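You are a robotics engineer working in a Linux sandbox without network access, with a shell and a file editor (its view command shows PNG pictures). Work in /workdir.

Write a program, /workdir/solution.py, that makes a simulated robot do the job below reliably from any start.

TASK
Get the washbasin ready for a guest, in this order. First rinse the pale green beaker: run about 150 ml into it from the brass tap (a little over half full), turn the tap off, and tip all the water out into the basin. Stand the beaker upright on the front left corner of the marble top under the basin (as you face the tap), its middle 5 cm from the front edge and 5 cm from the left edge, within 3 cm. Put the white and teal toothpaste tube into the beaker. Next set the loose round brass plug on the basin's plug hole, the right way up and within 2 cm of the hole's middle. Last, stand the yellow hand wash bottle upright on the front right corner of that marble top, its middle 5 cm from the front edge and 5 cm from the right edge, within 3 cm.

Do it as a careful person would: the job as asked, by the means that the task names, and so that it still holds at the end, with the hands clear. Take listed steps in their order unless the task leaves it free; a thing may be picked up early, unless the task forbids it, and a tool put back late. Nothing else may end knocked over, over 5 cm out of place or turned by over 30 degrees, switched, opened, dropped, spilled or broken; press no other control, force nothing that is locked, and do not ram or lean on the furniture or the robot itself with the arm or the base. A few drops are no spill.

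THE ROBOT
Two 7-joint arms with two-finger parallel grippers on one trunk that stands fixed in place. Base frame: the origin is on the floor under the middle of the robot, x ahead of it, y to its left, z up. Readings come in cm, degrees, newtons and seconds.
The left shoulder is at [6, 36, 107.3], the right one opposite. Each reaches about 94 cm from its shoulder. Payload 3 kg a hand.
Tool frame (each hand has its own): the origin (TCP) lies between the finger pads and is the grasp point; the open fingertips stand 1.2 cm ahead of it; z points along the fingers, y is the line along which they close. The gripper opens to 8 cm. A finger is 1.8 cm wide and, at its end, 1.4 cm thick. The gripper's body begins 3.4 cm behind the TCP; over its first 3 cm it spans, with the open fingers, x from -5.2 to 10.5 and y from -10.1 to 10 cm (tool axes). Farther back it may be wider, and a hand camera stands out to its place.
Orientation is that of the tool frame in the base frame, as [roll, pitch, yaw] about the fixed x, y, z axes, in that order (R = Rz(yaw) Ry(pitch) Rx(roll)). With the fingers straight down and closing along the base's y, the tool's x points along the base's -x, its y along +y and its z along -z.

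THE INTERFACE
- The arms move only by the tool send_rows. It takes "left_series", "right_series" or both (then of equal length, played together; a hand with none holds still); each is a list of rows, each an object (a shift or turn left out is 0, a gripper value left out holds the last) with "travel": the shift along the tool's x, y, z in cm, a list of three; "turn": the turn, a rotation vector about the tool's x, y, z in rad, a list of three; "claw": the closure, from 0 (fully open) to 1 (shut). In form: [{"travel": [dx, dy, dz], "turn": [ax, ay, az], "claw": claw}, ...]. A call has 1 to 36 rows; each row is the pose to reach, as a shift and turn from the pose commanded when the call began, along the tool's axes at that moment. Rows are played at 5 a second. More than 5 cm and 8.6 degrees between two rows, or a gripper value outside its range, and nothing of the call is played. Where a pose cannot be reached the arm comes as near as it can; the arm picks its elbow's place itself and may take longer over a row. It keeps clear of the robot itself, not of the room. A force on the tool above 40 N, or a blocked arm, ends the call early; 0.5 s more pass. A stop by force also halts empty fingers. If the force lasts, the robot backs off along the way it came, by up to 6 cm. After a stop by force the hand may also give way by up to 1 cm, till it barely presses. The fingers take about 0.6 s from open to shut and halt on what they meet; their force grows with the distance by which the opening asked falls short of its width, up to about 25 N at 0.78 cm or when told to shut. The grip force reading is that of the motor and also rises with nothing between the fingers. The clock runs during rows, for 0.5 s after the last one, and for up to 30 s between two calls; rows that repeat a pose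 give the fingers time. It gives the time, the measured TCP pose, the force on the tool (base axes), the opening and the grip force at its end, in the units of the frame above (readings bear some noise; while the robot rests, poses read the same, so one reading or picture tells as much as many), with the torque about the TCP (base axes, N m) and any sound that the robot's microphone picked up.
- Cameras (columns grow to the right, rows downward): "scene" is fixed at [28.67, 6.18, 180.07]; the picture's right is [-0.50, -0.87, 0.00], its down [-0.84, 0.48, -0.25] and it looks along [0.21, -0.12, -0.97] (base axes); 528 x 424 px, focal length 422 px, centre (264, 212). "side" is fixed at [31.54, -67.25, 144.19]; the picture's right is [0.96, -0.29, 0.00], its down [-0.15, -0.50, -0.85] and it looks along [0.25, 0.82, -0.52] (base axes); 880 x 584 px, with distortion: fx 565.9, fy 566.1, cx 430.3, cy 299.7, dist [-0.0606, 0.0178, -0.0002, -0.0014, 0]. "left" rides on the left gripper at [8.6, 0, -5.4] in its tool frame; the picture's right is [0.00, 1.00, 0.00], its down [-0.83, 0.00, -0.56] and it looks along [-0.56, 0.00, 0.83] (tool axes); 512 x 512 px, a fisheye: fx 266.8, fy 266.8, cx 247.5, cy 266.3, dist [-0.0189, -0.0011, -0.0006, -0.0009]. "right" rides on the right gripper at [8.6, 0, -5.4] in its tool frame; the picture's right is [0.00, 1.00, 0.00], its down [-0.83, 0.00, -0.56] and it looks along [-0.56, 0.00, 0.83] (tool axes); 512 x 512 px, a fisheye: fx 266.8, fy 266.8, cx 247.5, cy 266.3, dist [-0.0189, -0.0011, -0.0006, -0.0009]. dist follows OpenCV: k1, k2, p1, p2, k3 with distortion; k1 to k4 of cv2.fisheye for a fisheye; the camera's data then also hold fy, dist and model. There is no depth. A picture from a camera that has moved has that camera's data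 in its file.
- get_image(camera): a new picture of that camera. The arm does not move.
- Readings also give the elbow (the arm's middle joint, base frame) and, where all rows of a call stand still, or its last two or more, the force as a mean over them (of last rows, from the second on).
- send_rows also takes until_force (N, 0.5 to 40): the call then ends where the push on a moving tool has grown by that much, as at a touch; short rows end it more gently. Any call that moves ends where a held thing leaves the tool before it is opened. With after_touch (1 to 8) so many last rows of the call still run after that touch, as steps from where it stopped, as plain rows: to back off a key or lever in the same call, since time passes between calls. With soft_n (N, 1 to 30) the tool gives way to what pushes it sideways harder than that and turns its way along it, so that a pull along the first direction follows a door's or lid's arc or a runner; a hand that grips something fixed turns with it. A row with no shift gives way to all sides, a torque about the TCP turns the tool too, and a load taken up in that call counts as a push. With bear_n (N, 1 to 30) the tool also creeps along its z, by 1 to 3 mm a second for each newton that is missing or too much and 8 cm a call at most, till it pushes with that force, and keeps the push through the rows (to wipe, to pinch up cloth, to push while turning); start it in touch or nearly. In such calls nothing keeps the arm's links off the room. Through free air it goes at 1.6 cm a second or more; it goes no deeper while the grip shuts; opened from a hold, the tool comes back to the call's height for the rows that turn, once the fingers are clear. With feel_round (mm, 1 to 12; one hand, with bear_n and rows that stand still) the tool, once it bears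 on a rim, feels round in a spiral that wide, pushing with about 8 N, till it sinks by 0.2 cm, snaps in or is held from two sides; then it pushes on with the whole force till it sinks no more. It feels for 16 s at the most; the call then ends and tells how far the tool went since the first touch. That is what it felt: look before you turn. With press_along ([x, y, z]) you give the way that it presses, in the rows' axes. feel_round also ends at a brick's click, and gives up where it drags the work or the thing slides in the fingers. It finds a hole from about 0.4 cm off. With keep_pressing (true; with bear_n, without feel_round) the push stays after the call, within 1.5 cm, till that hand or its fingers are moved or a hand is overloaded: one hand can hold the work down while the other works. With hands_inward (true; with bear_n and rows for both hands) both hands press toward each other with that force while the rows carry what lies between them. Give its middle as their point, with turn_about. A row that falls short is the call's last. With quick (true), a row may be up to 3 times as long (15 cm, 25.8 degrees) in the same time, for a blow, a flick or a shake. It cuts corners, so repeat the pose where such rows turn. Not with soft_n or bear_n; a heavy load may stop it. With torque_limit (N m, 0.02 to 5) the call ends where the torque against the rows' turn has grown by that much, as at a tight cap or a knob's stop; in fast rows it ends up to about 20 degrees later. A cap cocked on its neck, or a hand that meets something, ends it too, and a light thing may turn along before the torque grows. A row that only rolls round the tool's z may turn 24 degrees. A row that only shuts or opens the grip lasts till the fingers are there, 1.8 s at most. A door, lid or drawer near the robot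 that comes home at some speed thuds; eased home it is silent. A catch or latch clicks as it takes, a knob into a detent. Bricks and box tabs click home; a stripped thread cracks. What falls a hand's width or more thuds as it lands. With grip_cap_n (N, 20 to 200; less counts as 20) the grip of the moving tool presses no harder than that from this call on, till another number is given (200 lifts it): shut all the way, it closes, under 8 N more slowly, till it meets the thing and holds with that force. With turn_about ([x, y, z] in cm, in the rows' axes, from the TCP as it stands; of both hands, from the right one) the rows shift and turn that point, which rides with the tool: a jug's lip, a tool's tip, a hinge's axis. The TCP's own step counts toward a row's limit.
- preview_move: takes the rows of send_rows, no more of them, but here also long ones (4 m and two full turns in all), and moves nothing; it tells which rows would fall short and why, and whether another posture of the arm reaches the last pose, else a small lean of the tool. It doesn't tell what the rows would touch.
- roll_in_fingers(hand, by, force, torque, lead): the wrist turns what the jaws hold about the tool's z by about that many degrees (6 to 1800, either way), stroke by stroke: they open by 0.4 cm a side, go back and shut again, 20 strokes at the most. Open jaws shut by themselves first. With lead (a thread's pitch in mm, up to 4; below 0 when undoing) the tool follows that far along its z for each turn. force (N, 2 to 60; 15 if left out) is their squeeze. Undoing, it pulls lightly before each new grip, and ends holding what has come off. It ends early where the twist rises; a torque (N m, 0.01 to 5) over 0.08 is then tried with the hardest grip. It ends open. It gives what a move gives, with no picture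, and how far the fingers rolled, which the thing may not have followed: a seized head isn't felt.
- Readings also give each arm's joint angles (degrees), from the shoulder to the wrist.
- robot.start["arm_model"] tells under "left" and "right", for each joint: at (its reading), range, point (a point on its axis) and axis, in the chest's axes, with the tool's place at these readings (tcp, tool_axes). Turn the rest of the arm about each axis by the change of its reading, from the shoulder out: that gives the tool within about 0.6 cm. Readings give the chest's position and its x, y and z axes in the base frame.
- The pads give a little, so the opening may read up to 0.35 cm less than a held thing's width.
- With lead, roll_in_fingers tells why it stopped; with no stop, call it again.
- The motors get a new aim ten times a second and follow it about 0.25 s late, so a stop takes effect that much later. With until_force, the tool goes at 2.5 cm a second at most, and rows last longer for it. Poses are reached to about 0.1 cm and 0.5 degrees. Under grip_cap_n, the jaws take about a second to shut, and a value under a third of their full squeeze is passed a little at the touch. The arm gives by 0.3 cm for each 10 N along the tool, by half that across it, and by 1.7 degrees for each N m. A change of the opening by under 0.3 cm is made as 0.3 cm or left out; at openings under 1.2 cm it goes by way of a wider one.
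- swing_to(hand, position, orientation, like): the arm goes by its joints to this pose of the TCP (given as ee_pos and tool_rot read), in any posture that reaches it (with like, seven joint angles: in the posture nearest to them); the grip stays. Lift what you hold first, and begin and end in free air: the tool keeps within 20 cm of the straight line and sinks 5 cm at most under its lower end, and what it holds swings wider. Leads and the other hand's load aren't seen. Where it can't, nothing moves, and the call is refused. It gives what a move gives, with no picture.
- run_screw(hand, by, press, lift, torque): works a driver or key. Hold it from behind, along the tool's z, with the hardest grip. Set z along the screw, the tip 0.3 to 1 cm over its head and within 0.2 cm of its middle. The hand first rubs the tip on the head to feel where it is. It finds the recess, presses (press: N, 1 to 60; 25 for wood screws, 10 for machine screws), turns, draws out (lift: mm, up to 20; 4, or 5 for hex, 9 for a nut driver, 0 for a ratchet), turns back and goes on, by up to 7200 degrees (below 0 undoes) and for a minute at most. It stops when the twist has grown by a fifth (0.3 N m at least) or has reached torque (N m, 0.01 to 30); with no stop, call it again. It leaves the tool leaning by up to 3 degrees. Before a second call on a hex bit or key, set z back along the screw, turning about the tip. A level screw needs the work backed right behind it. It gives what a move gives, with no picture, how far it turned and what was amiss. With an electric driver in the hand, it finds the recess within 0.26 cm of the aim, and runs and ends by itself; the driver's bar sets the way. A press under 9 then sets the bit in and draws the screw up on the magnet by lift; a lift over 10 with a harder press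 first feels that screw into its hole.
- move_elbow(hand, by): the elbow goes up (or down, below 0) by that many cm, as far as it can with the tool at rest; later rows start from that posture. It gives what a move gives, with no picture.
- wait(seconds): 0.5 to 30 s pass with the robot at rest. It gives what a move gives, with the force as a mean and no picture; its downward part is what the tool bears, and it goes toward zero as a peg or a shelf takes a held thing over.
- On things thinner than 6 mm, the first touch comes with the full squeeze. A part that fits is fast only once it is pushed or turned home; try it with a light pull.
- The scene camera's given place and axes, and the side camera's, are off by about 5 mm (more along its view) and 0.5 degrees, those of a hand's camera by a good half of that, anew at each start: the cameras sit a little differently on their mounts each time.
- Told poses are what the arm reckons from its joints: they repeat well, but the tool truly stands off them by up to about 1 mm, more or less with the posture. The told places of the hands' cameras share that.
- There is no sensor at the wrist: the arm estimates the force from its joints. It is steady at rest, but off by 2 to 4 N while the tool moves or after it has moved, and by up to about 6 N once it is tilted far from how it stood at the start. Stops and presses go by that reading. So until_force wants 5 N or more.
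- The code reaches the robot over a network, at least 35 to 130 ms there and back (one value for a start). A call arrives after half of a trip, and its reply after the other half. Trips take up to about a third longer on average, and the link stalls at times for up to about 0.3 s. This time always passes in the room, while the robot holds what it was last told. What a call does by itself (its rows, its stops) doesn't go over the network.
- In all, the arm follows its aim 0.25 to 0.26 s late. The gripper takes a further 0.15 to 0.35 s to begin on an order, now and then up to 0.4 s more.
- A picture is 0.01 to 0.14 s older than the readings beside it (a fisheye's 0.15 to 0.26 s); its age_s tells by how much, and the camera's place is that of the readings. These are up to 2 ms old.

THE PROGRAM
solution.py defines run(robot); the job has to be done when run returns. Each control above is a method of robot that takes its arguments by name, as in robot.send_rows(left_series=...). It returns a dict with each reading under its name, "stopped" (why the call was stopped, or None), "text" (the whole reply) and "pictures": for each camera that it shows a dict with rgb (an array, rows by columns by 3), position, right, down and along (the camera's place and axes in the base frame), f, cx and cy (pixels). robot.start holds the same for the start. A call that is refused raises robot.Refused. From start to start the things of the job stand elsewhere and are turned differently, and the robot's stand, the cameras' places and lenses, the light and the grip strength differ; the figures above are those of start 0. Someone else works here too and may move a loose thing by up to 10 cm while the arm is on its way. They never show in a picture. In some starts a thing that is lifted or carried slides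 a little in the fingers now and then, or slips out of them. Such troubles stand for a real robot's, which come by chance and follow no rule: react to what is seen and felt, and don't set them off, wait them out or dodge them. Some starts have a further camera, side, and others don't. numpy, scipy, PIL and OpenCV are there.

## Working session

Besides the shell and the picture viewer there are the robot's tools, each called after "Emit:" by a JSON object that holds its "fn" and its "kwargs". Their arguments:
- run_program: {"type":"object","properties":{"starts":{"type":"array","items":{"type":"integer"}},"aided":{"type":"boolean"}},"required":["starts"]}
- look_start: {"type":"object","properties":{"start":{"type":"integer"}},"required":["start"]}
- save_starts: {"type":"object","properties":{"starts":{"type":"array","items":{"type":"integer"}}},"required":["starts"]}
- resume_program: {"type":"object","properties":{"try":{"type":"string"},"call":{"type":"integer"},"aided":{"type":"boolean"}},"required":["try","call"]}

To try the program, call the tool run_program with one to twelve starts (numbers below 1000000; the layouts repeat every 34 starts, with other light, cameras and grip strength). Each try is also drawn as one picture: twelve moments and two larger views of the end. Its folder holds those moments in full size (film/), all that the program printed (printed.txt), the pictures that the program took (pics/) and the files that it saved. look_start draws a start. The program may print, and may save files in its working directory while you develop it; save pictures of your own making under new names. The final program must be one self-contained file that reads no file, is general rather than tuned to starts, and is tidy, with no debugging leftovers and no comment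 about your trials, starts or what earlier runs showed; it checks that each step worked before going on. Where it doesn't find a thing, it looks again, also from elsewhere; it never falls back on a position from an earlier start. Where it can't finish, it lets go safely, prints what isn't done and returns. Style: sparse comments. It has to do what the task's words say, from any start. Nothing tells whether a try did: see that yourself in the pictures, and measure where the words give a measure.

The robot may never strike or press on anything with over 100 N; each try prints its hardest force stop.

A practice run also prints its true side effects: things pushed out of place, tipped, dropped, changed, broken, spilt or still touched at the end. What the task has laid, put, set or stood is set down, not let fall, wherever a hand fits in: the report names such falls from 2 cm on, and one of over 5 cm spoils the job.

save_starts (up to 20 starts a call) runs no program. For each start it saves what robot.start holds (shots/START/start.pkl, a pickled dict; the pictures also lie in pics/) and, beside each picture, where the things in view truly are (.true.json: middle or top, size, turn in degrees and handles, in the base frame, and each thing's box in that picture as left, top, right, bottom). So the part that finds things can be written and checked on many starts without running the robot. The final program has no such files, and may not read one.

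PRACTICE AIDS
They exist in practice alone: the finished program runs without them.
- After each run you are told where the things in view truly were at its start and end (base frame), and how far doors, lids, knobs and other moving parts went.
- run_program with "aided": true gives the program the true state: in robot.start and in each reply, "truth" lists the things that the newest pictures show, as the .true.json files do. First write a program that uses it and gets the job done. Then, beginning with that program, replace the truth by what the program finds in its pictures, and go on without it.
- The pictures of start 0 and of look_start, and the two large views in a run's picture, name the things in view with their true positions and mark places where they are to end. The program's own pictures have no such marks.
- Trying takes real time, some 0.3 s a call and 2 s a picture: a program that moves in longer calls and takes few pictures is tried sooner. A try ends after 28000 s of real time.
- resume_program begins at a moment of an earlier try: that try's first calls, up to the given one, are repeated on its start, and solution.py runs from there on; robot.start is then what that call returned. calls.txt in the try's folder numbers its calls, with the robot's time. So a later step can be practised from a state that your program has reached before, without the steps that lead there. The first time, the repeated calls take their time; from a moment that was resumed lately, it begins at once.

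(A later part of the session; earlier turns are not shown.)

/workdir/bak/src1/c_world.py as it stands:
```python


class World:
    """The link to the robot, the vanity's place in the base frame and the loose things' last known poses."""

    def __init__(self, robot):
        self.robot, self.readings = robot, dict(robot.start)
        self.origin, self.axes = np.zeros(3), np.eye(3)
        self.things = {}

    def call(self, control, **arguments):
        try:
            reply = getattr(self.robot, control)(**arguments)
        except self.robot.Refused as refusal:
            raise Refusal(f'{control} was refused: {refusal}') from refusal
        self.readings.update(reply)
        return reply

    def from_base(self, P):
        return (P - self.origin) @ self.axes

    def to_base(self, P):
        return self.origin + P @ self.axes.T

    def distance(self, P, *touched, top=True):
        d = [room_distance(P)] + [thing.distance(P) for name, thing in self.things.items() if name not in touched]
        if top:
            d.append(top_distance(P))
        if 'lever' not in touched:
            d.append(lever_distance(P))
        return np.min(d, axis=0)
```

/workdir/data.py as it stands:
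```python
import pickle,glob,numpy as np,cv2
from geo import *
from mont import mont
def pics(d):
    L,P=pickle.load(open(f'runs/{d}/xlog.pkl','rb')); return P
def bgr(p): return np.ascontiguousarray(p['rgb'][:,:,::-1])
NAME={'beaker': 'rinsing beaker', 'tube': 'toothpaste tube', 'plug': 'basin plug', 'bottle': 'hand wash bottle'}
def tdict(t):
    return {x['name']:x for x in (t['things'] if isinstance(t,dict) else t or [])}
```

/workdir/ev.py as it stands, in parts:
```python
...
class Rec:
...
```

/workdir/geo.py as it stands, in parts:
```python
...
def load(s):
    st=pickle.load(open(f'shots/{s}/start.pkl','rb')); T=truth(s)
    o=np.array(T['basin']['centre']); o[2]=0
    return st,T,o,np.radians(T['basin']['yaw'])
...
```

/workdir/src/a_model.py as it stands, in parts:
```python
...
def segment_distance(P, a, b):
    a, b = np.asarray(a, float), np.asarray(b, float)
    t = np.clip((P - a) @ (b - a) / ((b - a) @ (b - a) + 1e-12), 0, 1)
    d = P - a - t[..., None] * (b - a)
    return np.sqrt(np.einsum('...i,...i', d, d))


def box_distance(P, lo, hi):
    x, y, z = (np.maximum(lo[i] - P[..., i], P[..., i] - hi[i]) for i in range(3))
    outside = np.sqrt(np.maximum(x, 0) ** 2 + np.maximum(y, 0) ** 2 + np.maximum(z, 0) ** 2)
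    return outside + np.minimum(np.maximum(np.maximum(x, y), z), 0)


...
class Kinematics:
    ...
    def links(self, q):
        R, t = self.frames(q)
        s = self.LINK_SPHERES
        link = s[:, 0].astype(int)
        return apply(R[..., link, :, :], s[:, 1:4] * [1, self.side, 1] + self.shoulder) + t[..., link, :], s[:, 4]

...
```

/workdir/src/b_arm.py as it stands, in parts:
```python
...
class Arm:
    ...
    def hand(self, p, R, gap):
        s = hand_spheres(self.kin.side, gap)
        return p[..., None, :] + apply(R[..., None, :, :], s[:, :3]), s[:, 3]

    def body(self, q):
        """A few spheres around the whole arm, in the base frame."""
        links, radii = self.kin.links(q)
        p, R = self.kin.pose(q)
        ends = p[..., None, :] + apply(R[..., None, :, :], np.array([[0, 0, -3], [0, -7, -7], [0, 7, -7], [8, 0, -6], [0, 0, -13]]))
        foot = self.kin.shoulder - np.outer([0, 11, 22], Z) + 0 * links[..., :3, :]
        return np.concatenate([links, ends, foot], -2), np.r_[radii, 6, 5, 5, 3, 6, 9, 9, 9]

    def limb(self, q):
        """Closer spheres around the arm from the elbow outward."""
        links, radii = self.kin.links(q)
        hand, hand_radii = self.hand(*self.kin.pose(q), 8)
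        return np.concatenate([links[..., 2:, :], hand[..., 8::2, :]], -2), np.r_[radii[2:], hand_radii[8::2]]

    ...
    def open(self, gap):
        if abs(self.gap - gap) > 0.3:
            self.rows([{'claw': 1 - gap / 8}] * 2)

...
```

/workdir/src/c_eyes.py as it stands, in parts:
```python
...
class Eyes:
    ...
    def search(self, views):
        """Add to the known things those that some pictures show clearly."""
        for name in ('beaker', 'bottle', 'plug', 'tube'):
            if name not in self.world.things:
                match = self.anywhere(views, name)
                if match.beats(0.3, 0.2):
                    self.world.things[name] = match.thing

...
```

Emit:
{"fn": "run_program", "kwargs": {"starts": [136,137,138,139,140,141,142,143,144,145,146,147], "aided": true}}

```text
start 136: the program ran to its end; ended at 425 s after 202 calls; force stops 0; side effects: none; picture: runs/015_start136/film.png
truly, at the start (base frame, cm): rinsing beaker middle [47.5, 13.0, 81.0], turned -178.0 degrees; basin middle [65.4, -0.6, 83.9], turned 0.0 degrees; vanity top middle [64.6, -1.1, 76.0], turned 0.0 degrees; toothpaste tube middle [49.0, -20.0, 84.8], turned 0.0 degrees; basin plug middle [59.0, -21.0, 78.1], turned 0.0 degrees; plug hole top [65.4, -0.6, 78.7], turned 0.0 degrees; hand wash bottle middle [78.6, -19.1, 85.0], turned -84.0 degrees; temperature knob middle [82.0, 7.3, 112.2], turned to 0.0 degrees (shut -45.0, open 45.0); tap lever middle [81.0, 7.3, 107.1], turned to 0.0 degrees (shut 0.0, open 48.0); bottle cap middle [78.6, -19.1, 93.0], turned -84.0 degrees
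truly, at the end (base frame, cm): rinsing beaker middle [49.2, 17.1, 81.0], turned 177.0 degrees; basin middle [65.4, -0.6, 83.9], turned 0.0 degrees; vanity top middle [64.6, -1.1, 76.0], turned 0.0 degrees; toothpaste tube middle [49.2, 17.2, 85.3], turned 2.0 degrees; basin plug middle [65.4, -0.6, 80.2], turned -30.0 degrees; plug hole top [65.4, -0.6, 78.7], turned 0.0 degrees; hand wash bottle middle [49.2, -19.4, 85.0], turned -84.0 degrees
truly, parts that move: temperature knob turns from -45 (shut) to 45 (open) degrees: 0 at the start, -0.3 to 0.7 on the way, 0.7 at the end; tap lever turns from 0 (shut) to 48 (open) degrees: 0 at the start, 0 to 9.5 on the way, 0 at the end; vanity drawer slides from 0 (shut) to 300 (open) mm: 0 at the start, 0 to 0 on the way, 0 at the end

start 137: the program ran to its end; ended at 512 s after 239 calls; force stops 0; side effects: none; picture: runs/015_start137/film.png
truly, at the start (base frame, cm): rinsing beaker middle [49.5, 23.2, 81.0], turned 0.0 degrees; basin middle [60.4, 4.4, 83.9], turned 0.0 degrees; vanity top middle [59.6, 3.9, 76.0], turned 0.0 degrees; toothpaste tube middle [44.0, -15.0, 84.8], turned 0.0 degrees; basin plug middle [54.0, -16.0, 78.1], turned 0.0 degrees; plug hole top [60.4, 4.4, 78.7], turned 0.0 degrees; hand wash bottle middle [73.6, -14.1, 85.0], turned -84.0 degrees; temperature knob middle [77.0, 12.3, 112.2], turned to 0.0 degrees (shut -45.0, open 45.0); tap lever middle [76.0, 12.3, 107.1], turned to 0.0 degrees (shut 0.0, open 48.0); bottle cap middle [73.6, -14.1, 93.0], turned -84.0 degrees
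truly, at the end (base frame, cm): rinsing beaker middle [44.4, 22.4, 81.0], turned -8.0 degrees; basin middle [60.4, 4.4, 83.9], turned 0.0 degrees; vanity top middle [59.6, 3.9, 76.0], turned 0.0 degrees; toothpaste tube middle [44.9, 22.4, 85.3], turned 17.0 degrees; basin plug middle [60.4, 4.4, 80.2], turned -27.0 degrees; plug hole top [60.4, 4.4, 78.7], turned 0.0 degrees; hand wash bottle middle [44.2, -14.5, 85.0], turned -84.0 degrees
truly, parts that move: temperature knob turns from -45 (shut) to 45 (open) degrees: 0 at the start, -0.7 to 1 on the way, 0.9 at the end; tap lever turns from 0 (shut) to 48 (open) degrees: 0 at the start, 0 to 10 on the way, -0 at the end; vanity drawer slides from 0 (shut) to 300 (open) mm: 0 at the start, 0 to 0 on the way, 0 at the end
Trouble: the beaker is not where it was | Trouble: the right arm stopped: stopped in row 8 (right hand): the held thing left the tool; the commanded pos | the tube is not in the fingers | SLID tube [-15.  -16.4  77.6] lean 3 err [-0.2  0.1  0.9] true tilt 1 1.1 ev0.10 s0.76 ev0.19 s0.57 pic 31

start 138: the program ran to its end; ended at 455 s after 214 calls; force stops 0; side effects: none; picture: runs/015_start138/film.png
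truly, at the start (base frame, cm): rinsing beaker middle [30.5, 14.4, 81.0], turned -133.0 degrees; basin middle [53.7, 10.5, 83.9], turned 45.0 degrees; vanity top middle [53.5, 9.5, 76.0], turned 45.0 degrees; toothpaste tube middle [55.9, -14.8, 84.8], turned 45.0 degrees; basin plug middle [63.6, -8.5, 78.1], turned 45.0 degrees; plug hole top [53.7, 10.5, 78.7], turned 45.0 degrees; hand wash bottle middle [76.2, 6.7, 85.0], turned -39.0 degrees; temperature knob middle [59.9, 27.8, 112.2], turned to 0.0 degrees (shut -45.0, open 45.0); tap lever middle [59.2, 27.1, 107.1], turned to 0.0 degrees (shut 0.0, open 48.0)
truly, at the end (base frame, cm): rinsing beaker middle [29.8, 11.7, 81.0], turned -148.0 degrees; basin middle [53.7, 10.5, 83.9], turned 45.0 degrees; vanity top middle [53.5, 9.5, 76.0], turned 45.0 degrees; toothpaste tube middle [29.5, 11.7, 85.3], turned 45.0 degrees; basin plug middle [53.8, 10.4, 80.2], turned 45.0 degrees; plug hole top [53.7, 10.5, 78.7], turned 45.0 degrees; hand wash bottle middle [55.8, -14.3, 85.0], turned -39.0 degrees; temperature knob middle [59.9, 27.8, 112.2], turned to 0.5 degrees (shut -45.0, open 45.0); tap lever middle [59.2, 27.1, 107.1], turned to -0.0 degrees (shut 0.0, open 48.0)
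truly, parts that move: temperature knob turns from -45 (shut) to 45 (open) degrees: 0 at the start, -0.2 to 0.9 on the way, 0.5 at the end; tap lever turns from 0 (shut) to 48 (open) degrees: 0 at the start, 0 to 9.6 on the way, -0 at the end; vanity drawer slides from 0 (shut) to 300 (open) mm: 0 at the start, 0 to 0 on the way, 0 at the end
OFF tube [-15.2  17.1  77.1] lean 6 err [ 0.4 -0.5  0. ] true tilt 0

start 139: the program ran to its end; ended at 412 s after 201 calls; force stops 0; side effects: none; picture: runs/015_start139/film.png
truly, at the start (base frame, cm): rinsing beaker middle [47.4, 12.2, 81.0], turned 114.0 degrees; basin middle [60.4, -5.6, 83.9], turned 0.0 degrees; vanity top middle [59.6, -6.1, 76.0], turned 0.0 degrees; toothpaste tube middle [44.0, -25.0, 84.8], turned 0.0 degrees; basin plug middle [54.0, -26.0, 78.1], turned 0.0 degrees; plug hole top [60.4, -5.6, 78.7], turned 0.0 degrees; hand wash bottle middle [73.7, -26.5, 85.0], turned 2.0 degrees; temperature knob middle [77.0, 2.3, 112.2], turned to 0.0 degrees (shut -45.0, open 45.0); tap lever middle [76.0, 2.3, 107.1], turned to 0.0 degrees (shut 0.0, open 48.0); bottle cap middle [73.7, -26.5, 93.0], turned 2.0 degrees
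truly, at the end (base frame, cm): rinsing beaker middle [44.2, 12.2, 81.0], turned 115.0 degrees; basin middle [60.4, -5.6, 83.9], turned 0.0 degrees; vanity top middle [59.6, -6.1, 76.0], turned 0.0 degrees; toothpaste tube middle [44.2, 12.2, 85.3], turned 1.0 degrees; basin plug middle [60.4, -5.6, 80.2], turned -46.0 degrees; plug hole top [60.4, -5.6, 78.7], turned 0.0 degrees; hand wash bottle middle [44.3, -24.6, 85.0], turned 77.0 degrees
truly, parts that move: temperature knob turns from -45 (shut) to 45 (open) degrees: 0 at the start, -0.6 to 0.2 on the way, 0.2 at the end; tap lever turns from 0 (shut) to 48 (open) degrees: 0 at the start, 0 to 9.9 on the way, -0 at the end; vanity drawer slides from 0 (shut) to 300 (open) mm: 0 at the start, 0 to 0 on the way, 0 at the end

start 140: the program ran to its end; ended at 431 s after 205 calls; force stops 0; side effects: none; picture: runs/015_start140/film.png
truly, at the start (base frame, cm): rinsing beaker middle [54.5, 23.2, 81.0], turned 0.0 degrees; basin middle [65.4, 4.4, 83.9], turned 0.0 degrees; vanity top middle [64.6, 3.9, 76.0], turned 0.0 degrees; toothpaste tube middle [49.0, -15.0, 84.8], turned 0.0 degrees; basin plug middle [64.7, -15.1, 78.1], turned -177.0 degrees; plug hole top [65.4, 4.4, 78.7], turned 0.0 degrees; hand wash bottle middle [74.4, -15.7, 85.0], turned -93.0 degrees; temperature knob middle [82.0, 12.3, 112.2], turned to 0.0 degrees (shut -45.0, open 45.0); tap lever middle [81.0, 12.3, 107.1], turned to 0.0 degrees (shut 0.0, open 48.0); bottle cap middle [74.4, -15.7, 93.0], turned -93.0 degrees
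truly, at the end (base frame, cm): rinsing beaker middle [49.1, 22.3, 81.0], turned 27.0 degrees; basin middle [65.4, 4.4, 83.9], turned 0.0 degrees; vanity top middle [64.6, 3.9, 76.0], turned 0.0 degrees; toothpaste tube middle [49.0, 22.4, 85.3], turned 1.0 degrees; basin plug middle [65.4, 4.4, 80.2], turned -178.0 degrees; plug hole top [65.4, 4.4, 78.7], turned 0.0 degrees; hand wash bottle middle [49.5, -14.5, 85.0], turned -93.0 degrees
truly, parts that move: temperature knob turns from -45 (shut) to 45 (open) degrees: 0 at the start, -0.5 to 0.9 on the way, 0.9 at the end; tap lever turns from 0 (shut) to 48 (open) degrees: 0 at the start, 0 to 9.5 on the way, -0 at the end; vanity drawer slides from 0 (shut) to 300 (open) mm: 0 at the start, 0 to 0 on the way, 0 at the end
OFF tube [-14.9  17.1  77.2] lean 7 err [ 0.5 -0.4  0. ] true tilt 0 | OFF plug [ 0.2 -0.9 78.9] lean 9 err [-0.1 -0.9  0.2] true tilt 0

start 141: the program ran to its end; ended at 461 s after 224 calls; force stops 0; side effects: none; picture: runs/015_start141/film.png
truly, at the start (base frame, cm): rinsing beaker middle [38.7, 17.4, 81.0], turned 72.0 degrees; basin middle [55.4, -0.6, 83.9], turned 0.0 degrees; vanity top middle [54.6, -1.1, 76.0], turned 0.0 degrees; toothpaste tube middle [39.0, -20.0, 84.8], turned 0.0 degrees; basin plug middle [49.0, -21.0, 78.1], turned 0.0 degrees; plug hole top [55.4, -0.6, 78.7], turned 0.0 degrees; hand wash bottle middle [68.6, -19.1, 85.0], turned -84.0 degrees; bottle cap middle [68.6, -19.1, 93.0], turned -84.0 degrees; temperature knob middle [72.0, 7.3, 112.2], turned to 0.0 degrees (shut -45.0, open 45.0); tap lever middle [71.0, 7.3, 107.1], turned to 0.0 degrees (shut 0.0, open 48.0)
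truly, at the end (base frame, cm): rinsing beaker middle [39.4, 17.2, 81.0], turned 54.0 degrees; basin middle [55.4, -0.6, 83.9], turned 0.0 degrees; vanity top middle [54.6, -1.1, 76.0], turned 0.0 degrees; toothpaste tube middle [39.7, 17.4, 85.3], turned 21.0 degrees; basin plug middle [55.4, -0.6, 80.2], turned -103.0 degrees; plug hole top [55.4, -0.6, 78.7], turned 0.0 degrees; hand wash bottle middle [39.4, -19.6, 85.0], turned -129.0 degrees; bar of soap middle [29.3, -82.0, 79.0], turned -90.0 degrees; bottle cap middle [39.4, -19.6, 93.0], turned -129.0 degrees; soap dish middle [29.3, -82.0, 77.8], turned -90.0 degrees
truly, parts that move: temperature knob turns from -45 (shut) to 45 (open) degrees: 0 at the start, -0.2 to 1.1 on the way, 1.1 at the end; tap lever turns from 0 (shut) to 48 (open) degrees: 0 at the start, 0 to 10.1 on the way, -0 at the end; vanity drawer slides from 0 (shut) to 300 (open) mm: 0 at the start, 0 to 0 on the way, 0 at the end; soap pump slides from 0 (shut) to 13 (open) mm: -0 at the start, -0 to -0 on the way, -0 at the end

start 142: the program ran to its end; ended at 565 s after 259 calls; force stops 0; side effects: none; picture: runs/015_start142/film.png
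truly, at the start (base frame, cm): rinsing beaker middle [31.0, 13.8, 81.0], turned 51.0 degrees; basin middle [53.7, 10.5, 83.9], turned 45.0 degrees; vanity top middle [53.5, 9.5, 76.0], turned 45.0 degrees; toothpaste tube middle [55.9, -14.9, 84.8], turned 45.0 degrees; basin plug middle [63.6, -8.5, 78.1], turned 45.0 degrees; plug hole top [53.7, 10.5, 78.7], turned 45.0 degrees; hand wash bottle middle [76.2, 6.7, 85.0], turned -39.0 degrees; temperature knob middle [59.9, 27.7, 112.2], turned to 0.0 degrees (shut -45.0, open 45.0); tap lever middle [59.2, 27.1, 107.1], turned to 0.0 degrees (shut 0.0, open 48.0); bottle cap middle [76.2, 6.7, 93.0], turned -39.0 degrees
truly, at the end (base frame, cm): rinsing beaker middle [29.8, 11.7, 81.0], turned 52.0 degrees; basin middle [53.7, 10.5, 83.9], turned 45.0 degrees; vanity top middle [53.5, 9.5, 76.0], turned 45.0 degrees; toothpaste tube middle [29.6, 11.5, 85.3], turned 43.0 degrees; basin plug middle [53.8, 10.5, 80.2], turned 45.0 degrees; plug hole top [53.7, 10.5, 78.7], turned 45.0 degrees; hand wash bottle middle [55.7, -14.1, 85.0], turned -39.0 degrees; temperature knob middle [59.9, 27.7, 112.2], turned to 0.4 degrees (shut -45.0, open 45.0); tap lever middle [59.2, 27.1, 107.1], turned to -0.0 degrees (shut 0.0, open 48.0)
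truly, parts that move: temperature knob turns from -45 (shut) to 45 (open) degrees: 0 at the start, -0.4 to 0.4 on the way, 0.4 at the end; tap lever turns from 0 (shut) to 48 (open) degrees: 0 at the start, 0 to 9.5 on the way, -0 at the end; vanity drawer slides from 0 (shut) to 300 (open) mm: 0 at the start, 0 to 0 on the way, 0 at the end
d: stopped (right hand): the arm was blocked (arm near the robot's body); the com | Trouble: the right arm stopped: stopped (right hand): the arm was blocked (arm near the robot's body); the com | Trouble: the right arm stopped: stopped (right hand): the arm was blocked (arm near the robot's body); the com | Trouble: the right arm stopped: stopped (right hand): the arm was blocked (arm near the robot's body); the com

start 143: the program ran to its end; ended at 520 s after 250 calls; force stops 0; side effects: none; picture: runs/015_start143/film.png
truly, at the start (base frame, cm): rinsing beaker middle [57.9, 19.4, 81.0], turned -5.0 degrees; basin middle [65.4, -0.6, 83.9], turned 0.0 degrees; vanity top middle [64.6, -1.1, 76.0], turned 0.0 degrees; toothpaste tube middle [49.0, -20.0, 84.8], turned 0.0 degrees; basin plug middle [57.1, -21.1, 78.1], turned 82.0 degrees; plug hole top [65.4, -0.6, 78.7], turned 0.0 degrees; hand wash bottle middle [72.3, -21.8, 85.0], turned -3.0 degrees; temperature knob middle [82.0, 7.3, 112.2], turned to 0.0 degrees (shut -45.0, open 45.0); tap lever middle [81.0, 7.3, 107.1], turned to 0.0 degrees (shut 0.0, open 48.0); bottle cap middle [72.3, -21.8, 93.0], turned -3.0 degrees
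truly, at the end (base frame, cm): rinsing beaker middle [49.2, 17.3, 81.0], turned -18.0 degrees; basin middle [65.4, -0.6, 83.9], turned 0.0 degrees; vanity top middle [64.6, -1.1, 76.0], turned 0.0 degrees; toothpaste tube middle [49.2, 17.3, 85.3], turned 0.0 degrees; basin plug middle [65.4, -0.7, 80.2], turned 87.0 degrees; plug hole top [65.4, -0.6, 78.7], turned 0.0 degrees; hand wash bottle middle [49.3, -19.4, 85.0], turned 27.0 degrees
truly, parts that move: temperature knob turns from -45 (shut) to 45 (open) degrees: 0 at the start, 0 to 0.7 on the way, 0.7 at the end; tap lever turns from 0 (shut) to 48 (open) degrees: 0 at the start, 0 to 9.7 on the way, -0 at the end; vanity drawer slides from 0 (shut) to 300 (open) mm: 0 at the start, 0 to 0 on the way, 0 at the end
Trouble: the plug is not where it was | Trouble: the right arm stopped: stopped in row 6 (right hand): the held thing left the tool; the commanded pos | the plug is not in the fingers | OFF plug [-0.1 -0.7 79.1] lean 9 err [-0.3 -0.6  0.3] true tilt 0

start 144: the program ran to its end; ended at 482 s after 223 calls; force stops 0; side effects: none; picture: runs/015_start144/film.png
truly, at the start (base frame, cm): rinsing beaker middle [49.5, 23.2, 81.0], turned 0.0 degrees; basin middle [60.4, 4.4, 83.9], turned 0.0 degrees; vanity top middle [59.6, 3.9, 76.0], turned 0.0 degrees; toothpaste tube middle [44.0, -15.0, 84.8], turned 0.0 degrees; basin plug middle [54.0, -16.0, 78.1], turned 0.0 degrees; plug hole top [60.4, 4.4, 78.7], turned 0.0 degrees; hand wash bottle middle [73.6, -14.1, 85.0], turned -84.0 degrees; temperature knob middle [77.0, 12.3, 112.2], turned to 0.0 degrees (shut -45.0, open 45.0); tap lever middle [76.0, 12.3, 107.1], turned to 0.0 degrees (shut 0.0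, open 48.0); bottle cap middle [73.6, -14.1, 93.0], turned -84.0 degrees
truly, at the end (base frame, cm): rinsing beaker middle [44.3, 22.1, 81.0], turned 0.0 degrees; basin middle [60.4, 4.4, 83.9], turned 0.0 degrees; vanity top middle [59.6, 3.9, 76.0], turned 0.0 degrees; toothpaste tube middle [44.2, 22.3, 85.3], turned -1.0 degrees; basin plug middle [60.4, 4.4, 80.2], turned -30.0 degrees; plug hole top [60.4, 4.4, 78.7], turned 0.0 degrees; hand wash bottle middle [44.2, -14.4, 85.0], turned -84.0 degrees
truly, parts that move: temperature knob turns from -45 (shut) to 45 (open) degrees: 0 at the start, -0.1 to 1.4 on the way, 1.4 at the end; tap lever turns from 0 (shut) to 48 (open) degrees: 0 at the start, 0 to 9.5 on the way, 0 at the end; vanity drawer slides from 0 (shut) to 300 (open) mm: 0 at the start, 0 to 0 on the way, 0 at the end
OFF tube [-17.6  16.8  77.1] lean 7 err [-0.6 -0.5  0. ] true tilt 0

start 145: the program ran to its end; ended at 440 s after 207 calls; force stops 0; side effects: none; picture: runs/015_start145/film.png
truly, at the start (base frame, cm): rinsing beaker middle [42.9, 18.4, 81.0], turned -167.0 degrees; basin middle [55.4, -0.6, 83.9], turned 0.0 degrees; vanity top middle [54.6, -1.1, 76.0], turned 0.0 degrees; toothpaste tube middle [39.0, -20.0, 84.8], turned 0.0 degrees; basin plug middle [49.0, -21.0, 78.1], turned 0.0 degrees; plug hole top [55.4, -0.6, 78.7], turned 0.0 degrees; hand wash bottle middle [69.9, -21.7, 85.0], turned -2.0 degrees; temperature knob middle [72.0, 7.3, 112.2], turned to 0.0 degrees (shut -45.0, open 45.0); tap lever middle [71.0, 7.3, 107.1], turned to 0.0 degrees (shut 0.0, open 48.0); bottle cap middle [69.9, -21.7, 93.0], turned -2.0 degrees
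truly, at the end (base frame, cm): rinsing beaker middle [39.3, 17.1, 81.0], turned -166.0 degrees; basin middle [55.4, -0.6, 83.9], turned 0.0 degrees; vanity top middle [54.6, -1.1, 76.0], turned 0.0 degrees; toothpaste tube middle [39.3, 17.0, 85.3], turned 0.0 degrees; basin plug middle [55.4, -0.7, 80.2], turned -46.0 degrees; plug hole top [55.4, -0.6, 78.7], turned 0.0 degrees; hand wash bottle middle [39.4, -19.5, 85.0], turned 88.0 degrees; bottle cap middle [39.4, -19.5, 93.0], turned 88.0 degrees; soap dish middle [27.1, -82.0, 77.8], turned -90.0 degrees
truly, parts that move: temperature knob turns from -45 (shut) to 45 (open) degrees: 0 at the start, -0.8 to 0 on the way, -0.2 at the end; tap lever turns from 0 (shut) to 48 (open) degrees: 0 at the start, 0 to 9.4 on the way, -0 at the end; soap pump slides from 0 (shut) to 13 (open) mm: -0 at the start, -0 to -0 on the way, -0 at the end; vanity drawer slides from 0 (shut) to 300 (open) mm: 0 at the start, 0 to 0 on the way, 0 at the end

start 146: the program ran to its end; ended at 607 s after 281 calls; force stops 0; side effects: none; picture: runs/015_start146/film.png
truly, at the start (base frame, cm): rinsing beaker middle [41.6, 19.5, 81.0], turned 3.0 degrees; basin middle [55.4, -0.6, 83.9], turned 0.0 degrees; vanity top middle [54.6, -1.1, 76.0], turned 0.0 degrees; toothpaste tube middle [39.0, -20.0, 84.8], turned 0.0 degrees; basin plug middle [55.0, -20.8, 78.1], turned -172.0 degrees; plug hole top [55.4, -0.6, 78.7], turned 0.0 degrees; hand wash bottle middle [70.7, -20.0, 85.0], turned -5.0 degrees; temperature knob middle [72.0, 7.3, 112.2], turned to 0.0 degrees (shut -45.0, open 45.0); tap lever middle [71.0, 7.3, 107.1], turned to 0.0 degrees (shut 0.0, open 48.0); bottle cap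 middle [70.7, -20.0, 93.0], turned -5.0 degrees
truly, at the end (base frame, cm): rinsing beaker middle [39.2, 17.2, 81.0], turned -11.0 degrees; basin middle [55.4, -0.6, 83.9], turned 0.0 degrees; vanity top middle [54.6, -1.1, 76.0], turned 0.0 degrees; toothpaste tube middle [39.7, 17.2, 85.3], turned 1.0 degrees; basin plug middle [55.4, -0.6, 80.2], turned 128.0 degrees; plug hole top [55.4, -0.6, 78.7], turned 0.0 degrees; hand wash bottle middle [39.3, -19.5, 85.0], turned 85.0 degrees; bottle cap middle [39.3, -19.5, 93.0], turned 85.0 degrees
truly, parts that move: temperature knob turns from -45 (shut) to 45 (open) degrees: 0 at the start, -0.2 to 1.1 on the way, 1 at the end; tap lever turns from 0 (shut) to 48 (open) degrees: 0 at the start, 0 to 10.5 on the way, -0 at the end; vanity drawer slides from 0 (shut) to 300 (open) mm: 0 at the start, 0 to 0 on the way, 0 at the end; soap pump slides from 0 (shut) to 13 (open) mm: -0 at the start, -0 to -0 on the way, -0 at the end
Trouble: the right arm stopped: fell short | Trouble: the right arm stopped: fell short | Trouble: the right arm stopped: fell short | Trouble: the right arm finds no free way | Trouble: the right arm finds no free way | Trouble: the right arm finds no free way

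start 147: the program ran to its end; ended at 501 s after 241 calls; force stops 0; side effects: none; picture: runs/015_start147/film.png
truly, at the start (base frame, cm): rinsing beaker middle [49.5, 23.2, 81.0], turned 0.0 degrees; basin middle [60.4, 4.4, 83.9], turned 0.0 degrees; vanity top middle [59.6, 3.9, 76.0], turned 0.0 degrees; toothpaste tube middle [44.0, -15.0, 84.8], turned 0.0 degrees; basin plug middle [57.1, -16.1, 78.1], turned 177.0 degrees; plug hole top [60.4, 4.4, 78.7], turned 0.0 degrees; hand wash bottle middle [66.7, -16.9, 85.0], turned -178.0 degrees; temperature knob middle [77.0, 12.3, 112.2], turned to 0.0 degrees (shut -45.0, open 45.0); tap lever middle [76.0, 12.3, 107.1], turned to 0.0 degrees (shut 0.0, open 48.0); bottle cap middle [66.7, -16.9, 93.0], turned -178.0 degrees
truly, at the end (base frame, cm): rinsing beaker middle [44.3, 22.2, 81.0], turned 16.0 degrees; basin middle [60.4, 4.4, 83.9], turned 0.0 degrees; vanity top middle [59.6, 3.9, 76.0], turned 0.0 degrees; toothpaste tube middle [44.8, 22.3, 85.3], turned 15.0 degrees; basin plug middle [60.4, 4.4, 80.2], turned 176.0 degrees; plug hole top [60.4, 4.4, 78.7], turned 0.0 degrees; hand wash bottle middle [44.2, -14.6, 85.0], turned -179.0 degrees
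truly, parts that move: temperature knob turns from -45 (shut) to 45 (open) degrees: 0 at the start, -0.5 to 0.3 on the way, 0.2 at the end; tap lever turns from 0 (shut) to 48 (open) degrees: 0 at the start, 0 to 10.1 on the way, 0 at the end; vanity drawer slides from 0 (shut) to 300 (open) mm: 0 at the start, 0 to 0 on the way, 0 at the end
OFF beaker [-10.6  18.3  76.6] lean 0 err [ 0.3 -0.6  0. ] true tilt 0 | Trouble: the right arm stopped: stopped in row 10 (right hand): the held thing left the tool; the commanded po | the tube is not in the fingers | OFF tube [-14.3  17.5  77.1] lean 5 err [ 0.7 -0.3  0. ] true tilt 0 | OFF plug [-0.7 -0.4 78.9] lean 7 err [-0.5 -0.6  0.2] true tilt 0
```

```bash
cd /workdir; grep -c REFUSED runs/015_*/log.txt | tr '\n' ' '; grep -h REFUSED runs/015_*/log.txt | cut -c1-330 | head -8; grep -n -B7 -A2 'Trouble' runs/015_start142/log.txt | cut -c1-215 | head -60
```

```text
runs/015_start136/log.txt:0 runs/015_start137/log.txt:0 runs/015_start138/log.txt:0 runs/015_start139/log.txt:0 runs/015_start140/log.txt:0 runs/015_start141/log.txt:0 runs/015_start142/log.txt:0 runs/015_start143/log.txt:0 runs/015_start144/log.txt:0 runs/015_start145/log.txt:0 runs/015_start146/log.txt:0 runs/015_start147/log.txt:0 37-#30 81.0 travel<pick<rinse r [-22.3 -13.1  99.6] q [-16  -6  63 147 -80  64   3] F [-0.4, -1.1, -0.5] gap 8.0 0.2 dq 0.9   
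38-#31 82.3 travel<pick<rinse r [-20.8   9.1  93.8] q [  -3    1   73  151 -100   57    4] F [0.9, 0.7, -1.6] gap 8.0 0.1 dq 6.5   
39-#32 83.9 travel<pick<rinse r [-25.3  20.1  89.8] q [  11   14   71  158 -130   70  -23] F [1.4, 1.0, -0.8] gap 8.0 0.1 dq 0.4   
40-   confirm beaker ev0.50 s0.97 [-13.8  18.3  76.6] lean 0 err [-0.  -0.1  0. ] true tilt 0 | top ev0.50 s0.97 [-13.8  18.3  76.6] pic 9
41-  plan right cost 17.52 t 16.9 [(172, 72, 1.5), (142, 72, 0.3), (172, 72, 1.2), (157, 72, 0.2), (142, 72, 0.2), (142, 72, 0.0)]
42-#34 92.4 pick<rinse r [-19.9  19.1  85.4] q [  17   31   55  150 -144   77  -28] F [1.6, 0.3, -0.4] gap 8.0 0.0    
43-   confirm beaker ev0.15 s0.90 [-13.8  18.1  76.6] lean 0 err [ 3.  -0.3  0. ] true tilt 0 | top ev0.45 s0.85 [-16.8  18.4  76.6] pic 10
44:Trouble: the beaker is not where it was
45-#36 98.0 withdraw<recover r [-29.2  20.4  88.5] q [  12   16   74  162 -128   76  -21] F [2.0, 0.5, -1.3] gap 8.0 0.1    
46-#37 100.3 travel<park<choose r [-29.8  11.2  93. ] q [  26    7   63  164 -104   89  -21] F [1.3, 0.7, -2.8] gap 8.0 0.0 dq 1.6   
47-#38 101.3 travel<park<choose r [-30.   10.5  93.5] q [  27    7   63  164 -102   91  -22] F [1.3, 1.6, -1.4] gap 8.0 0.2 dq 22.0 stopped (right hand): the arm was blocked (arm near the robot's body); the commande
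48:Trouble: the right arm stopped: stopped (right hand): the arm was blocked (arm near the robot's body); the commanded pose is now the measured one
49-#39 102.5 travel<park<choose r [-30.3   9.8  93.9] q [  27    6   63  164 -100   92  -22] F [2.0, 0.9, -1.2] gap 8.0 0.0 dq 11.2 stopped (right hand): the arm was blocked (arm near the robot's body); the commande
50:Trouble: the right arm stopped: stopped (right hand): the arm was blocked (arm near the robot's body); the commanded pose is now the measured one
51-#40 103.7 travel<park<choose r [-30.5   9.5  94.3] q [ 28   6  63 164 -99  93 -22] F [0.9, 0.7, -0.8] gap 8.0 0.1 dq 10.0 stopped (right hand): the arm was blocked (arm near the robot's body); the commanded pose 
52:Trouble: the right arm stopped: stopped (right hand): the arm was blocked (arm near the robot's body); the commanded pose is now the measured one
53-#41 104.8 travel<park<choose r [-30.5   9.3  94.4] q [ 28   6  63 164 -98  93 -22] F [1.5, 0.9, -1.5] gap 8.0 0.1 dq 9.6 stopped (right hand): the arm was blocked (arm near the robot's body); the commanded pose  
54:Trouble: the right arm stopped: stopped (right hand): the arm was blocked (arm near the robot's body); the commanded pose is now the measured one
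55-#42 106.0 travel<park<choose r [-31.4   6.9  96.3] q [ 28   4  63 164 -92  97 -22] F [1.3, 0.7, -1.8] gap 8.0 0.0 dq 2.8   
56-#43 107.4 travel<park<choose r [-35.1 -13.8 101.8] q [ 12  -6  45 155 -69  96 -16] F [-1.4, -0.2, -1.3] gap 8.0 0.1 dq 0.2   
```

```bash
cd /workdir && n=$(grep -n Trouble runs/015_start146/log.txt | head -1 | cut -d: -f1); sed -n "$((n-14)),$((n+32))p" runs/015_start146/log.txt | cut -c1-200
```

```text
#37 79.1 travel<pick<rinse r [-19.   10.4  96. ] q [ 35  19  40 125 -77  78 -17] F [2.5, -1.9, 2.1] gap 8.0 0.0 dq 1.2   
#38 80.4 travel<pick<rinse r [-25.3  19.3  89.9] q [  48   33   36  122 -102   83  -35] F [1.8, -0.5, 1.2] gap 8.0 0.0 dq 0.5   
   confirm beaker ev0.51 s0.97 [-13.8  20.2  76.6] lean 0 err [0.1 0.  0. ] true tilt 0 | top ev0.51 s0.97 [-13.8  20.2  76.6] pic 9
  plan right cost 7.36 t 6.5 [(-176, 72, 1.5), (169, 72, 0.2), (-161, 72, 0.6), (-176, 72, 0.2), (-176, 72, 0.0), (-176, 72, 0.0)]
#40 89.9 pick<rinse r [-19.9  19.8  85.4] q [  47   40   31  116 -109   80  -34] F [-0.1, 0.0, 1.9] gap 8.0 0.1    
   confirm beaker ev0.48 s0.90 [-13.9  20.2  76.6] lean 0 err [0. 0. 0.] true tilt 0 | top ev0.48 s0.90 [-13.9  20.2  76.6] pic 10
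  plan right cost 7.08 t 28.5 [(-176, 72, 1.5), (169, 72, 0.2), (-161, 72, 0.6), (-176, 72, 0.2), (-176, 72, 0.0), (-176, 72, 0.0)]
#42 100.7 pick<rinse r [-14.5  20.2  83.9] q [  44   44   29  112 -114   77  -35] F [-1.0, -1.5, 1.6] gap 8.0 0.1    
#43 102.7 shut<pick<rinse r [-14.5  20.1  83.9] q [  44   44   29  112 -114   77  -35] F [-1.2, -1.2, 1.4] gap 6.92 42.1    
   held beaker [-13.9  20.2  76.6] lean 0 err [0. 0. 0.] true tilt 0 0.0 ev0.38 s0.74 ev0.42 s0.79 pic 11
  plan right cost 5.28 t 15.2 [(170, 72, 0.2), (-160, 72, 0.6), (-175, 72, 0.2), (-175, 72, 0.0), (-175, 72, 0.0)]
#45 111.0 carry<rinse r [-14.5  20.1  85.4] q [  44   42   29  113 -113   76  -36] F [0.6, -0.3, -3.5] gap 6.92 41.9    
#46 113.0 carry<rinse r [-16.   16.7  85.4] q [ 46  42  31 111 -99  87 -34] F [2.0, 0.9, -0.8] gap 6.92 42.0    
#47 116.7 carry<rinse r [-16.   16.7  96.7] q [ 41  28  36 116 -93  85 -42] F [1.7, -1.7, -2.5] gap 6.92 42.4    
Trouble: the right arm stopped: fell short
  plan right cost 5.11 t 5.8 [(170, 72, 0.0), (-160, 72, 0.6), (-175, 72, 0.2), (-175, 72, 0.0), (-175, 72, 0.0)]
#48 126.2 carry<rinse r [-16.   16.7  85.3] q [ 46  42  31 111 -99  87 -34] F [0.9, -0.5, 1.7] gap 6.92 42.1    
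#49 130.0 carry<rinse r [-15.9  16.6  96.6] q [ 41  28  36 116 -93  85 -42] F [0.8, -0.2, -2.5] gap 6.92 42.1    
Trouble: the right arm stopped: fell short
  plan right cost 5.16 t 11.6 [(170, 72, 0.0), (-160, 72, 0.6), (-175, 72, 0.2), (-175, 72, 0.0), (-175, 72, 0.0)]
#50 139.6 carry<rinse r [-16.   16.8  85.5] q [ 46  42  31 111 -99  86 -34] F [1.5, -0.6, 1.1] gap 6.92 42.6    
#51 143.3 carry<rinse r [-16.   16.7  96.6] q [ 42  28  35 115 -93  85 -42] F [1.2, -1.2, -1.6] gap 6.92 41.5    
Trouble: the right arm stopped: fell short
  plan failed right 0.0
Trouble: the right arm finds no free way
  plan failed right 0.0
Trouble: the right arm finds no free way
  plan failed right 0.0
Trouble: the right arm finds no free way
#52 149.3 let_go<start_afresh r [-16.   16.7  83.9] q [  46   45   30  110 -100   88  -33] F [1.1, -1.2, 1.6] gap 6.92 42.0    
#53 150.4 open<let_go<start_afresh r [-16.   16.7  83.9] q [  46   45   30  110 -100   87  -33] F [1.0, -1.5, 1.7] gap 8.0 0.1    
#54 155.0 withdraw<let_go<start_afresh r [-25.3  18.4  87. ] q [ 51  42  36 112 -93  95 -32] F [1.1, 0.0, 1.4] gap 8.0 0.0    
#55 156.9 travel<park<choose r [-26.4  16.6  96.5] q [ 31  21  53 130 -96  76 -38] F [1.4, 0.7, 1.0] gap 8.0 0.1 dq 1.9   
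#56 158.7 travel<park<choose r [-17.7   9.   98.5] q [ 25  15  49 130 -87  78 -36] F [1.9, 0.0, 2.1] gap 8.0 0.0 dq 2.4   
#57 159.9 travel<park<choose r [ -5.8 -17.7 102. ] q [  9   2  35 135 -66  82 -26] F [2.0, 1.2, 0.4] gap 8.0 0.0 dq 3.6   
#58 162.0 travel<park<choose r [-10.4 -40.3 105.5] q [-10 -10  24 138 -44  87 -17] F [1.2, 0.8, 1.8] gap 8.0 0.0 dq 1.5   
#59 163.4 travel<park<choose r [-21.9 -51.6 107.6] q [-27 -22  12 141 -22  91  -8] F [2.1, 1.0, 0.5] gap 8.0 0.0 dq 0.9   
#60 164.8 travel<park<choose r [-30.7 -54.3 110.1] q [-44 -35  -1 145   0  95   0] F [0.0, 0.1, 0.9] gap 8.0 0.0 dq 1.3   
  plan left cost 0.63 t 0.4 [(-90, 20, 0.1)]
#61 166.7 travel<look_at<find_missing l [-24.   50.1 109. ] q [-41 -36   7 147  10  89 -28] F [-1.9, 1.9, -0.1] gap 8.0 0.0 dq 0.7   
#62 168.1 travel<look_at<find_missing l [-19.   43.7 108. ] q [-38 -36  15 148  20  82 -57] F [-0.6, 0.9, -0.3] gap 8.0 0.1 dq 1.5   
#63 169.5 travel<look_at<find_missing l [-15.7  36.8 106.8] q [-32 -36  20 150  29  75 -84] F [0.2, 1.9, 1.1] gap 8.0 0.1 dq 0.9   
#64 170.9 travel<look_at<find_missing l [-13.9  29.9 105.4] q [ -27  -37   27  152   39   68 -112] F [-0.6, 2.7, 2.0] gap 8.0 0.0 dq 1.5   
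   any beaker 2 ev0.86 s1.91 [-15.3  16.6  76.6] lean 0 err [0.1 0.  0. ] true tilt 0
   any bottle 2 ev0.40 s0.83 [ 15.5 -19.6  76.6] lean 0 err [ 0.3 -0.2  0. ] true tilt 0
   any plug 2 ev0.08 s0.40 [ -0.8 -20.3  76.6] lean 0 err [-0.3 -0.2  0. ] true tilt 0
   any tube 2 ev0.07 s0.24 [ 11.3 -14.5  76.6] lean 0 err [27.8  4.8  0. ] true tilt 0
```

```bash
cd /workdir && python3 - <<'EOF'
import pickle,numpy as np
L,P=pickle.load(open('/workdir/runs/015_start146/xlog.pkl','rb'))
c,k,q0,r=L[46]; print(r['text'][:1500]); print(q0, k['right_series'][-1], [x for x in r if x not in r['text']])
EOF
ls runs/015_start146/film
```

```text
time_s: 116.7
left_ee_pos: [24.87, 54.97, 110.04]
left_tool_rot: [-179.9, -25.0, -135.1]
left_contact_force: [-0.7, 1.9, -0.2]
left_wrist_torque: [-0.15, -0.04, 0.17]
left_finger_gap: 8.0
left_gripper_force: 0.1
left_joint angles: [-43.8, -35.0, -1.1, 145.0, -0.4, 95.0, 0.4]
left_elbow: [-2.29, 28.19, 137.9]
right_ee_pos: [39.48, 16.01, 96.69]
right_tool_rot: [179.7, -72.2, -10.1]
right_contact_force: [1.7, -1.7, -2.5]
right_wrist_torque: [-0.26, 0.1, 0.01]
right_finger_gap: 6.92
right_gripper_force: 42.4
right_joint angles: [41.2, 28.5, 36.0, 115.5, -93.2, 85.2, -42.5]
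right_elbow: [18.59, -18.6, 131.88]
right hand out of reach, approached as far as the arm can: row 16 (row 16: the arm would meet the other arm; short by 0.5 cm and 0.0 degrees)
right joints allow a turn about the tool's z of: [0.0, -160.0]
chest position: [0.01, 0.01, 107.31]
chest axes: [[1.0, 0.0, -0.0001], [0.0, 1.0, 0.0], [0.0001, 0.0, 1.0]]
{'left': [-43.8, -35.0, -1.1, 145.0, -0.4, 95.0, 0.4], 'right': [45.6, 42.3, 30.9, 111.4, -99.3, 86.7, -33.5]} {'travel': [14.8418468361613, -0.02261168053885796, -4.836501463378304], 'turn': [-0.0005125101350204966, 0.003479295180385722, -0.003248171497712139]} ['stopped', 'text']
00_0s.png
01_17s.png
02_51s.png
03_111s.png
04_159s.png
05_188s.png
06_221s.png
07_288s.png
08_358s.png
09_472s.png
10_574s.png
11_607s.png
```

View /workdir/runs/015_start146/film.png

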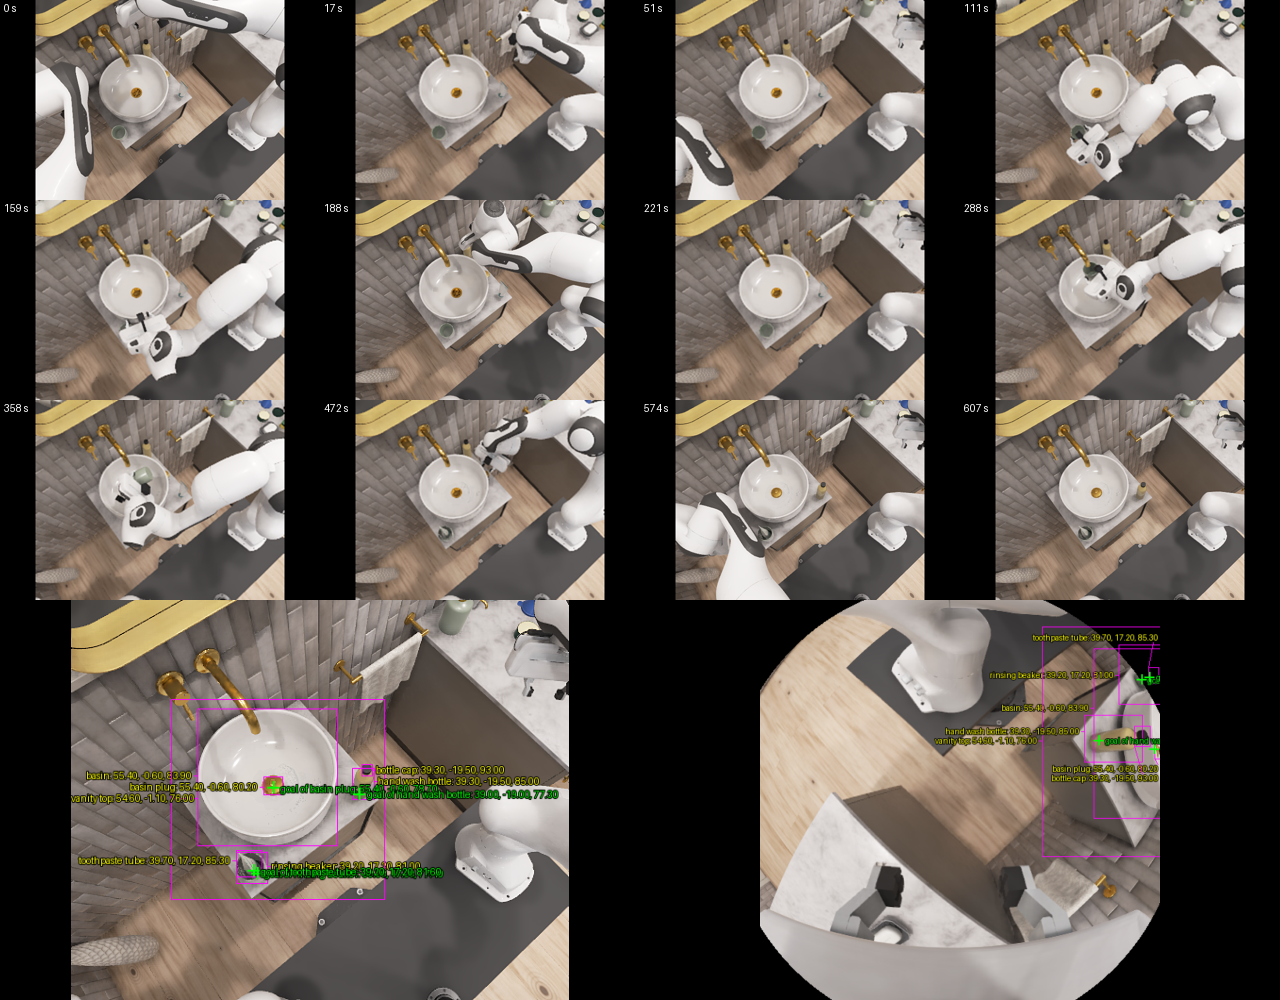

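```bash
cd /workdir && cat > t25.py <<'EOF'
from ev import *
import re
r=Rec('015_start146'); j=r.job
def parts(arm,q):
    (links, radii), (C, rr) = arm.kin.links(q), arm.limb(q)
    box=S.box_distance(C,(-22,-51,0),(17.5,51,74))-rr; col=S.segment_distance(C,(-16,0,74),(-16,0,160))-9-rr
    D,s=arm.other.body(arm.other.q); o=S.cdist(C,D)-rr[:,None]-s
    own=np.array([S.segment_distance(C[8:],arm.kin.shoulder,arm.kin.shoulder-30*S.Z)-8]+[np.linalg.norm(C[8:]-links[i],axis=1)-radii[i] for i in range(4)])-rr[8:]
    return 'box %.1f col %.1f other %.1f%s own %s@%s'%(box.min(),col.min(),o.min(),tuple(int(x) for x in np.unravel_index(o.argmin(),o.shape)),own.min(1).round(1),own.argmin(1)+8)
seen=set()
for f in sorted(glob.glob('runs/*/xlog.pkl')):
    try: L,P=pickle.load(open(f,'rb'))
    except Exception as e: continue
    for i,x in enumerate(L):
        c,k,q0,rep=x[:4]
        m=re.search(r"(left|right) hand[^\n]*(would meet[^;\n]*|near the robot[^;)\n]*)",rep['text']+str(rep['stopped']))
        if m:
            j.world.readings.update(rep); arm=getattr(j,m.group(1)); key=(f,tuple(np.round(arm.q*5)))
            if key in seen: continue
            seen.add(key); print(f[5:-9],i+1,m.group(1)[0],m.group(2)[:32],np.degrees(arm.q).round().astype(int),np.degrees(arm.other.q).round().astype(int)[:4],parts(arm,arm.q))
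EOF
python3 t25.py
```

```text
009_start33 15 l would meet the robot's body [ -17  -26   54  166 -157  -17 -155] [-14 -45   0 130] box 15.5 col 10.0 other 36.4(2, 4) own [ 3.6  6.4 12.  16.1 21.1]@[25 11 11 11 11]
013_start16 39 l would meet the robot's body [-10 -23  70 170 143 -13 -68] [  0 -35   0 130] box 14.7 col 10.2 other 38.6(3, 4) own [ 4.   5.8 11.9 16.5 20.8]@[11 11 11 11 11]
013_start16 75 l would meet the robot's body [-11 -23  71 170 144 -12 -71] [  0 -35   0 130] box 14.6 col 9.9 other 38.4(3, 4) own [ 3.9  5.8 11.9 16.5 20.9]@[11 11 11 11 11]
014_start118 52 r would meet the other arm [  10   63   80  111 -105   99   32] [-29 -35  -1 130] box 17.1 col 22.1 other 5.1(11, 20) own [34.5 32.  32.2 29.9 25.6]@[8 8 8 8 8]
015_start142 38 r near the robot's body [  27    7   63  164 -102   91  -22] [-15 -50   0 130] box 14.2 col 4.9 other 23.4(25, 21) own [ 6.1 10.1 16.7 21.2 25.6]@[8 8 8 8 8]
015_start146 47 r would meet the other arm [ 41  29  36 115 -93  85 -42] [-44 -35  -1 145] box 23.7 col 18.5 other 5.3(11, 20) own [32.3 30.2 31.  29.2 25.7]@[8 8 8 8 8]
```

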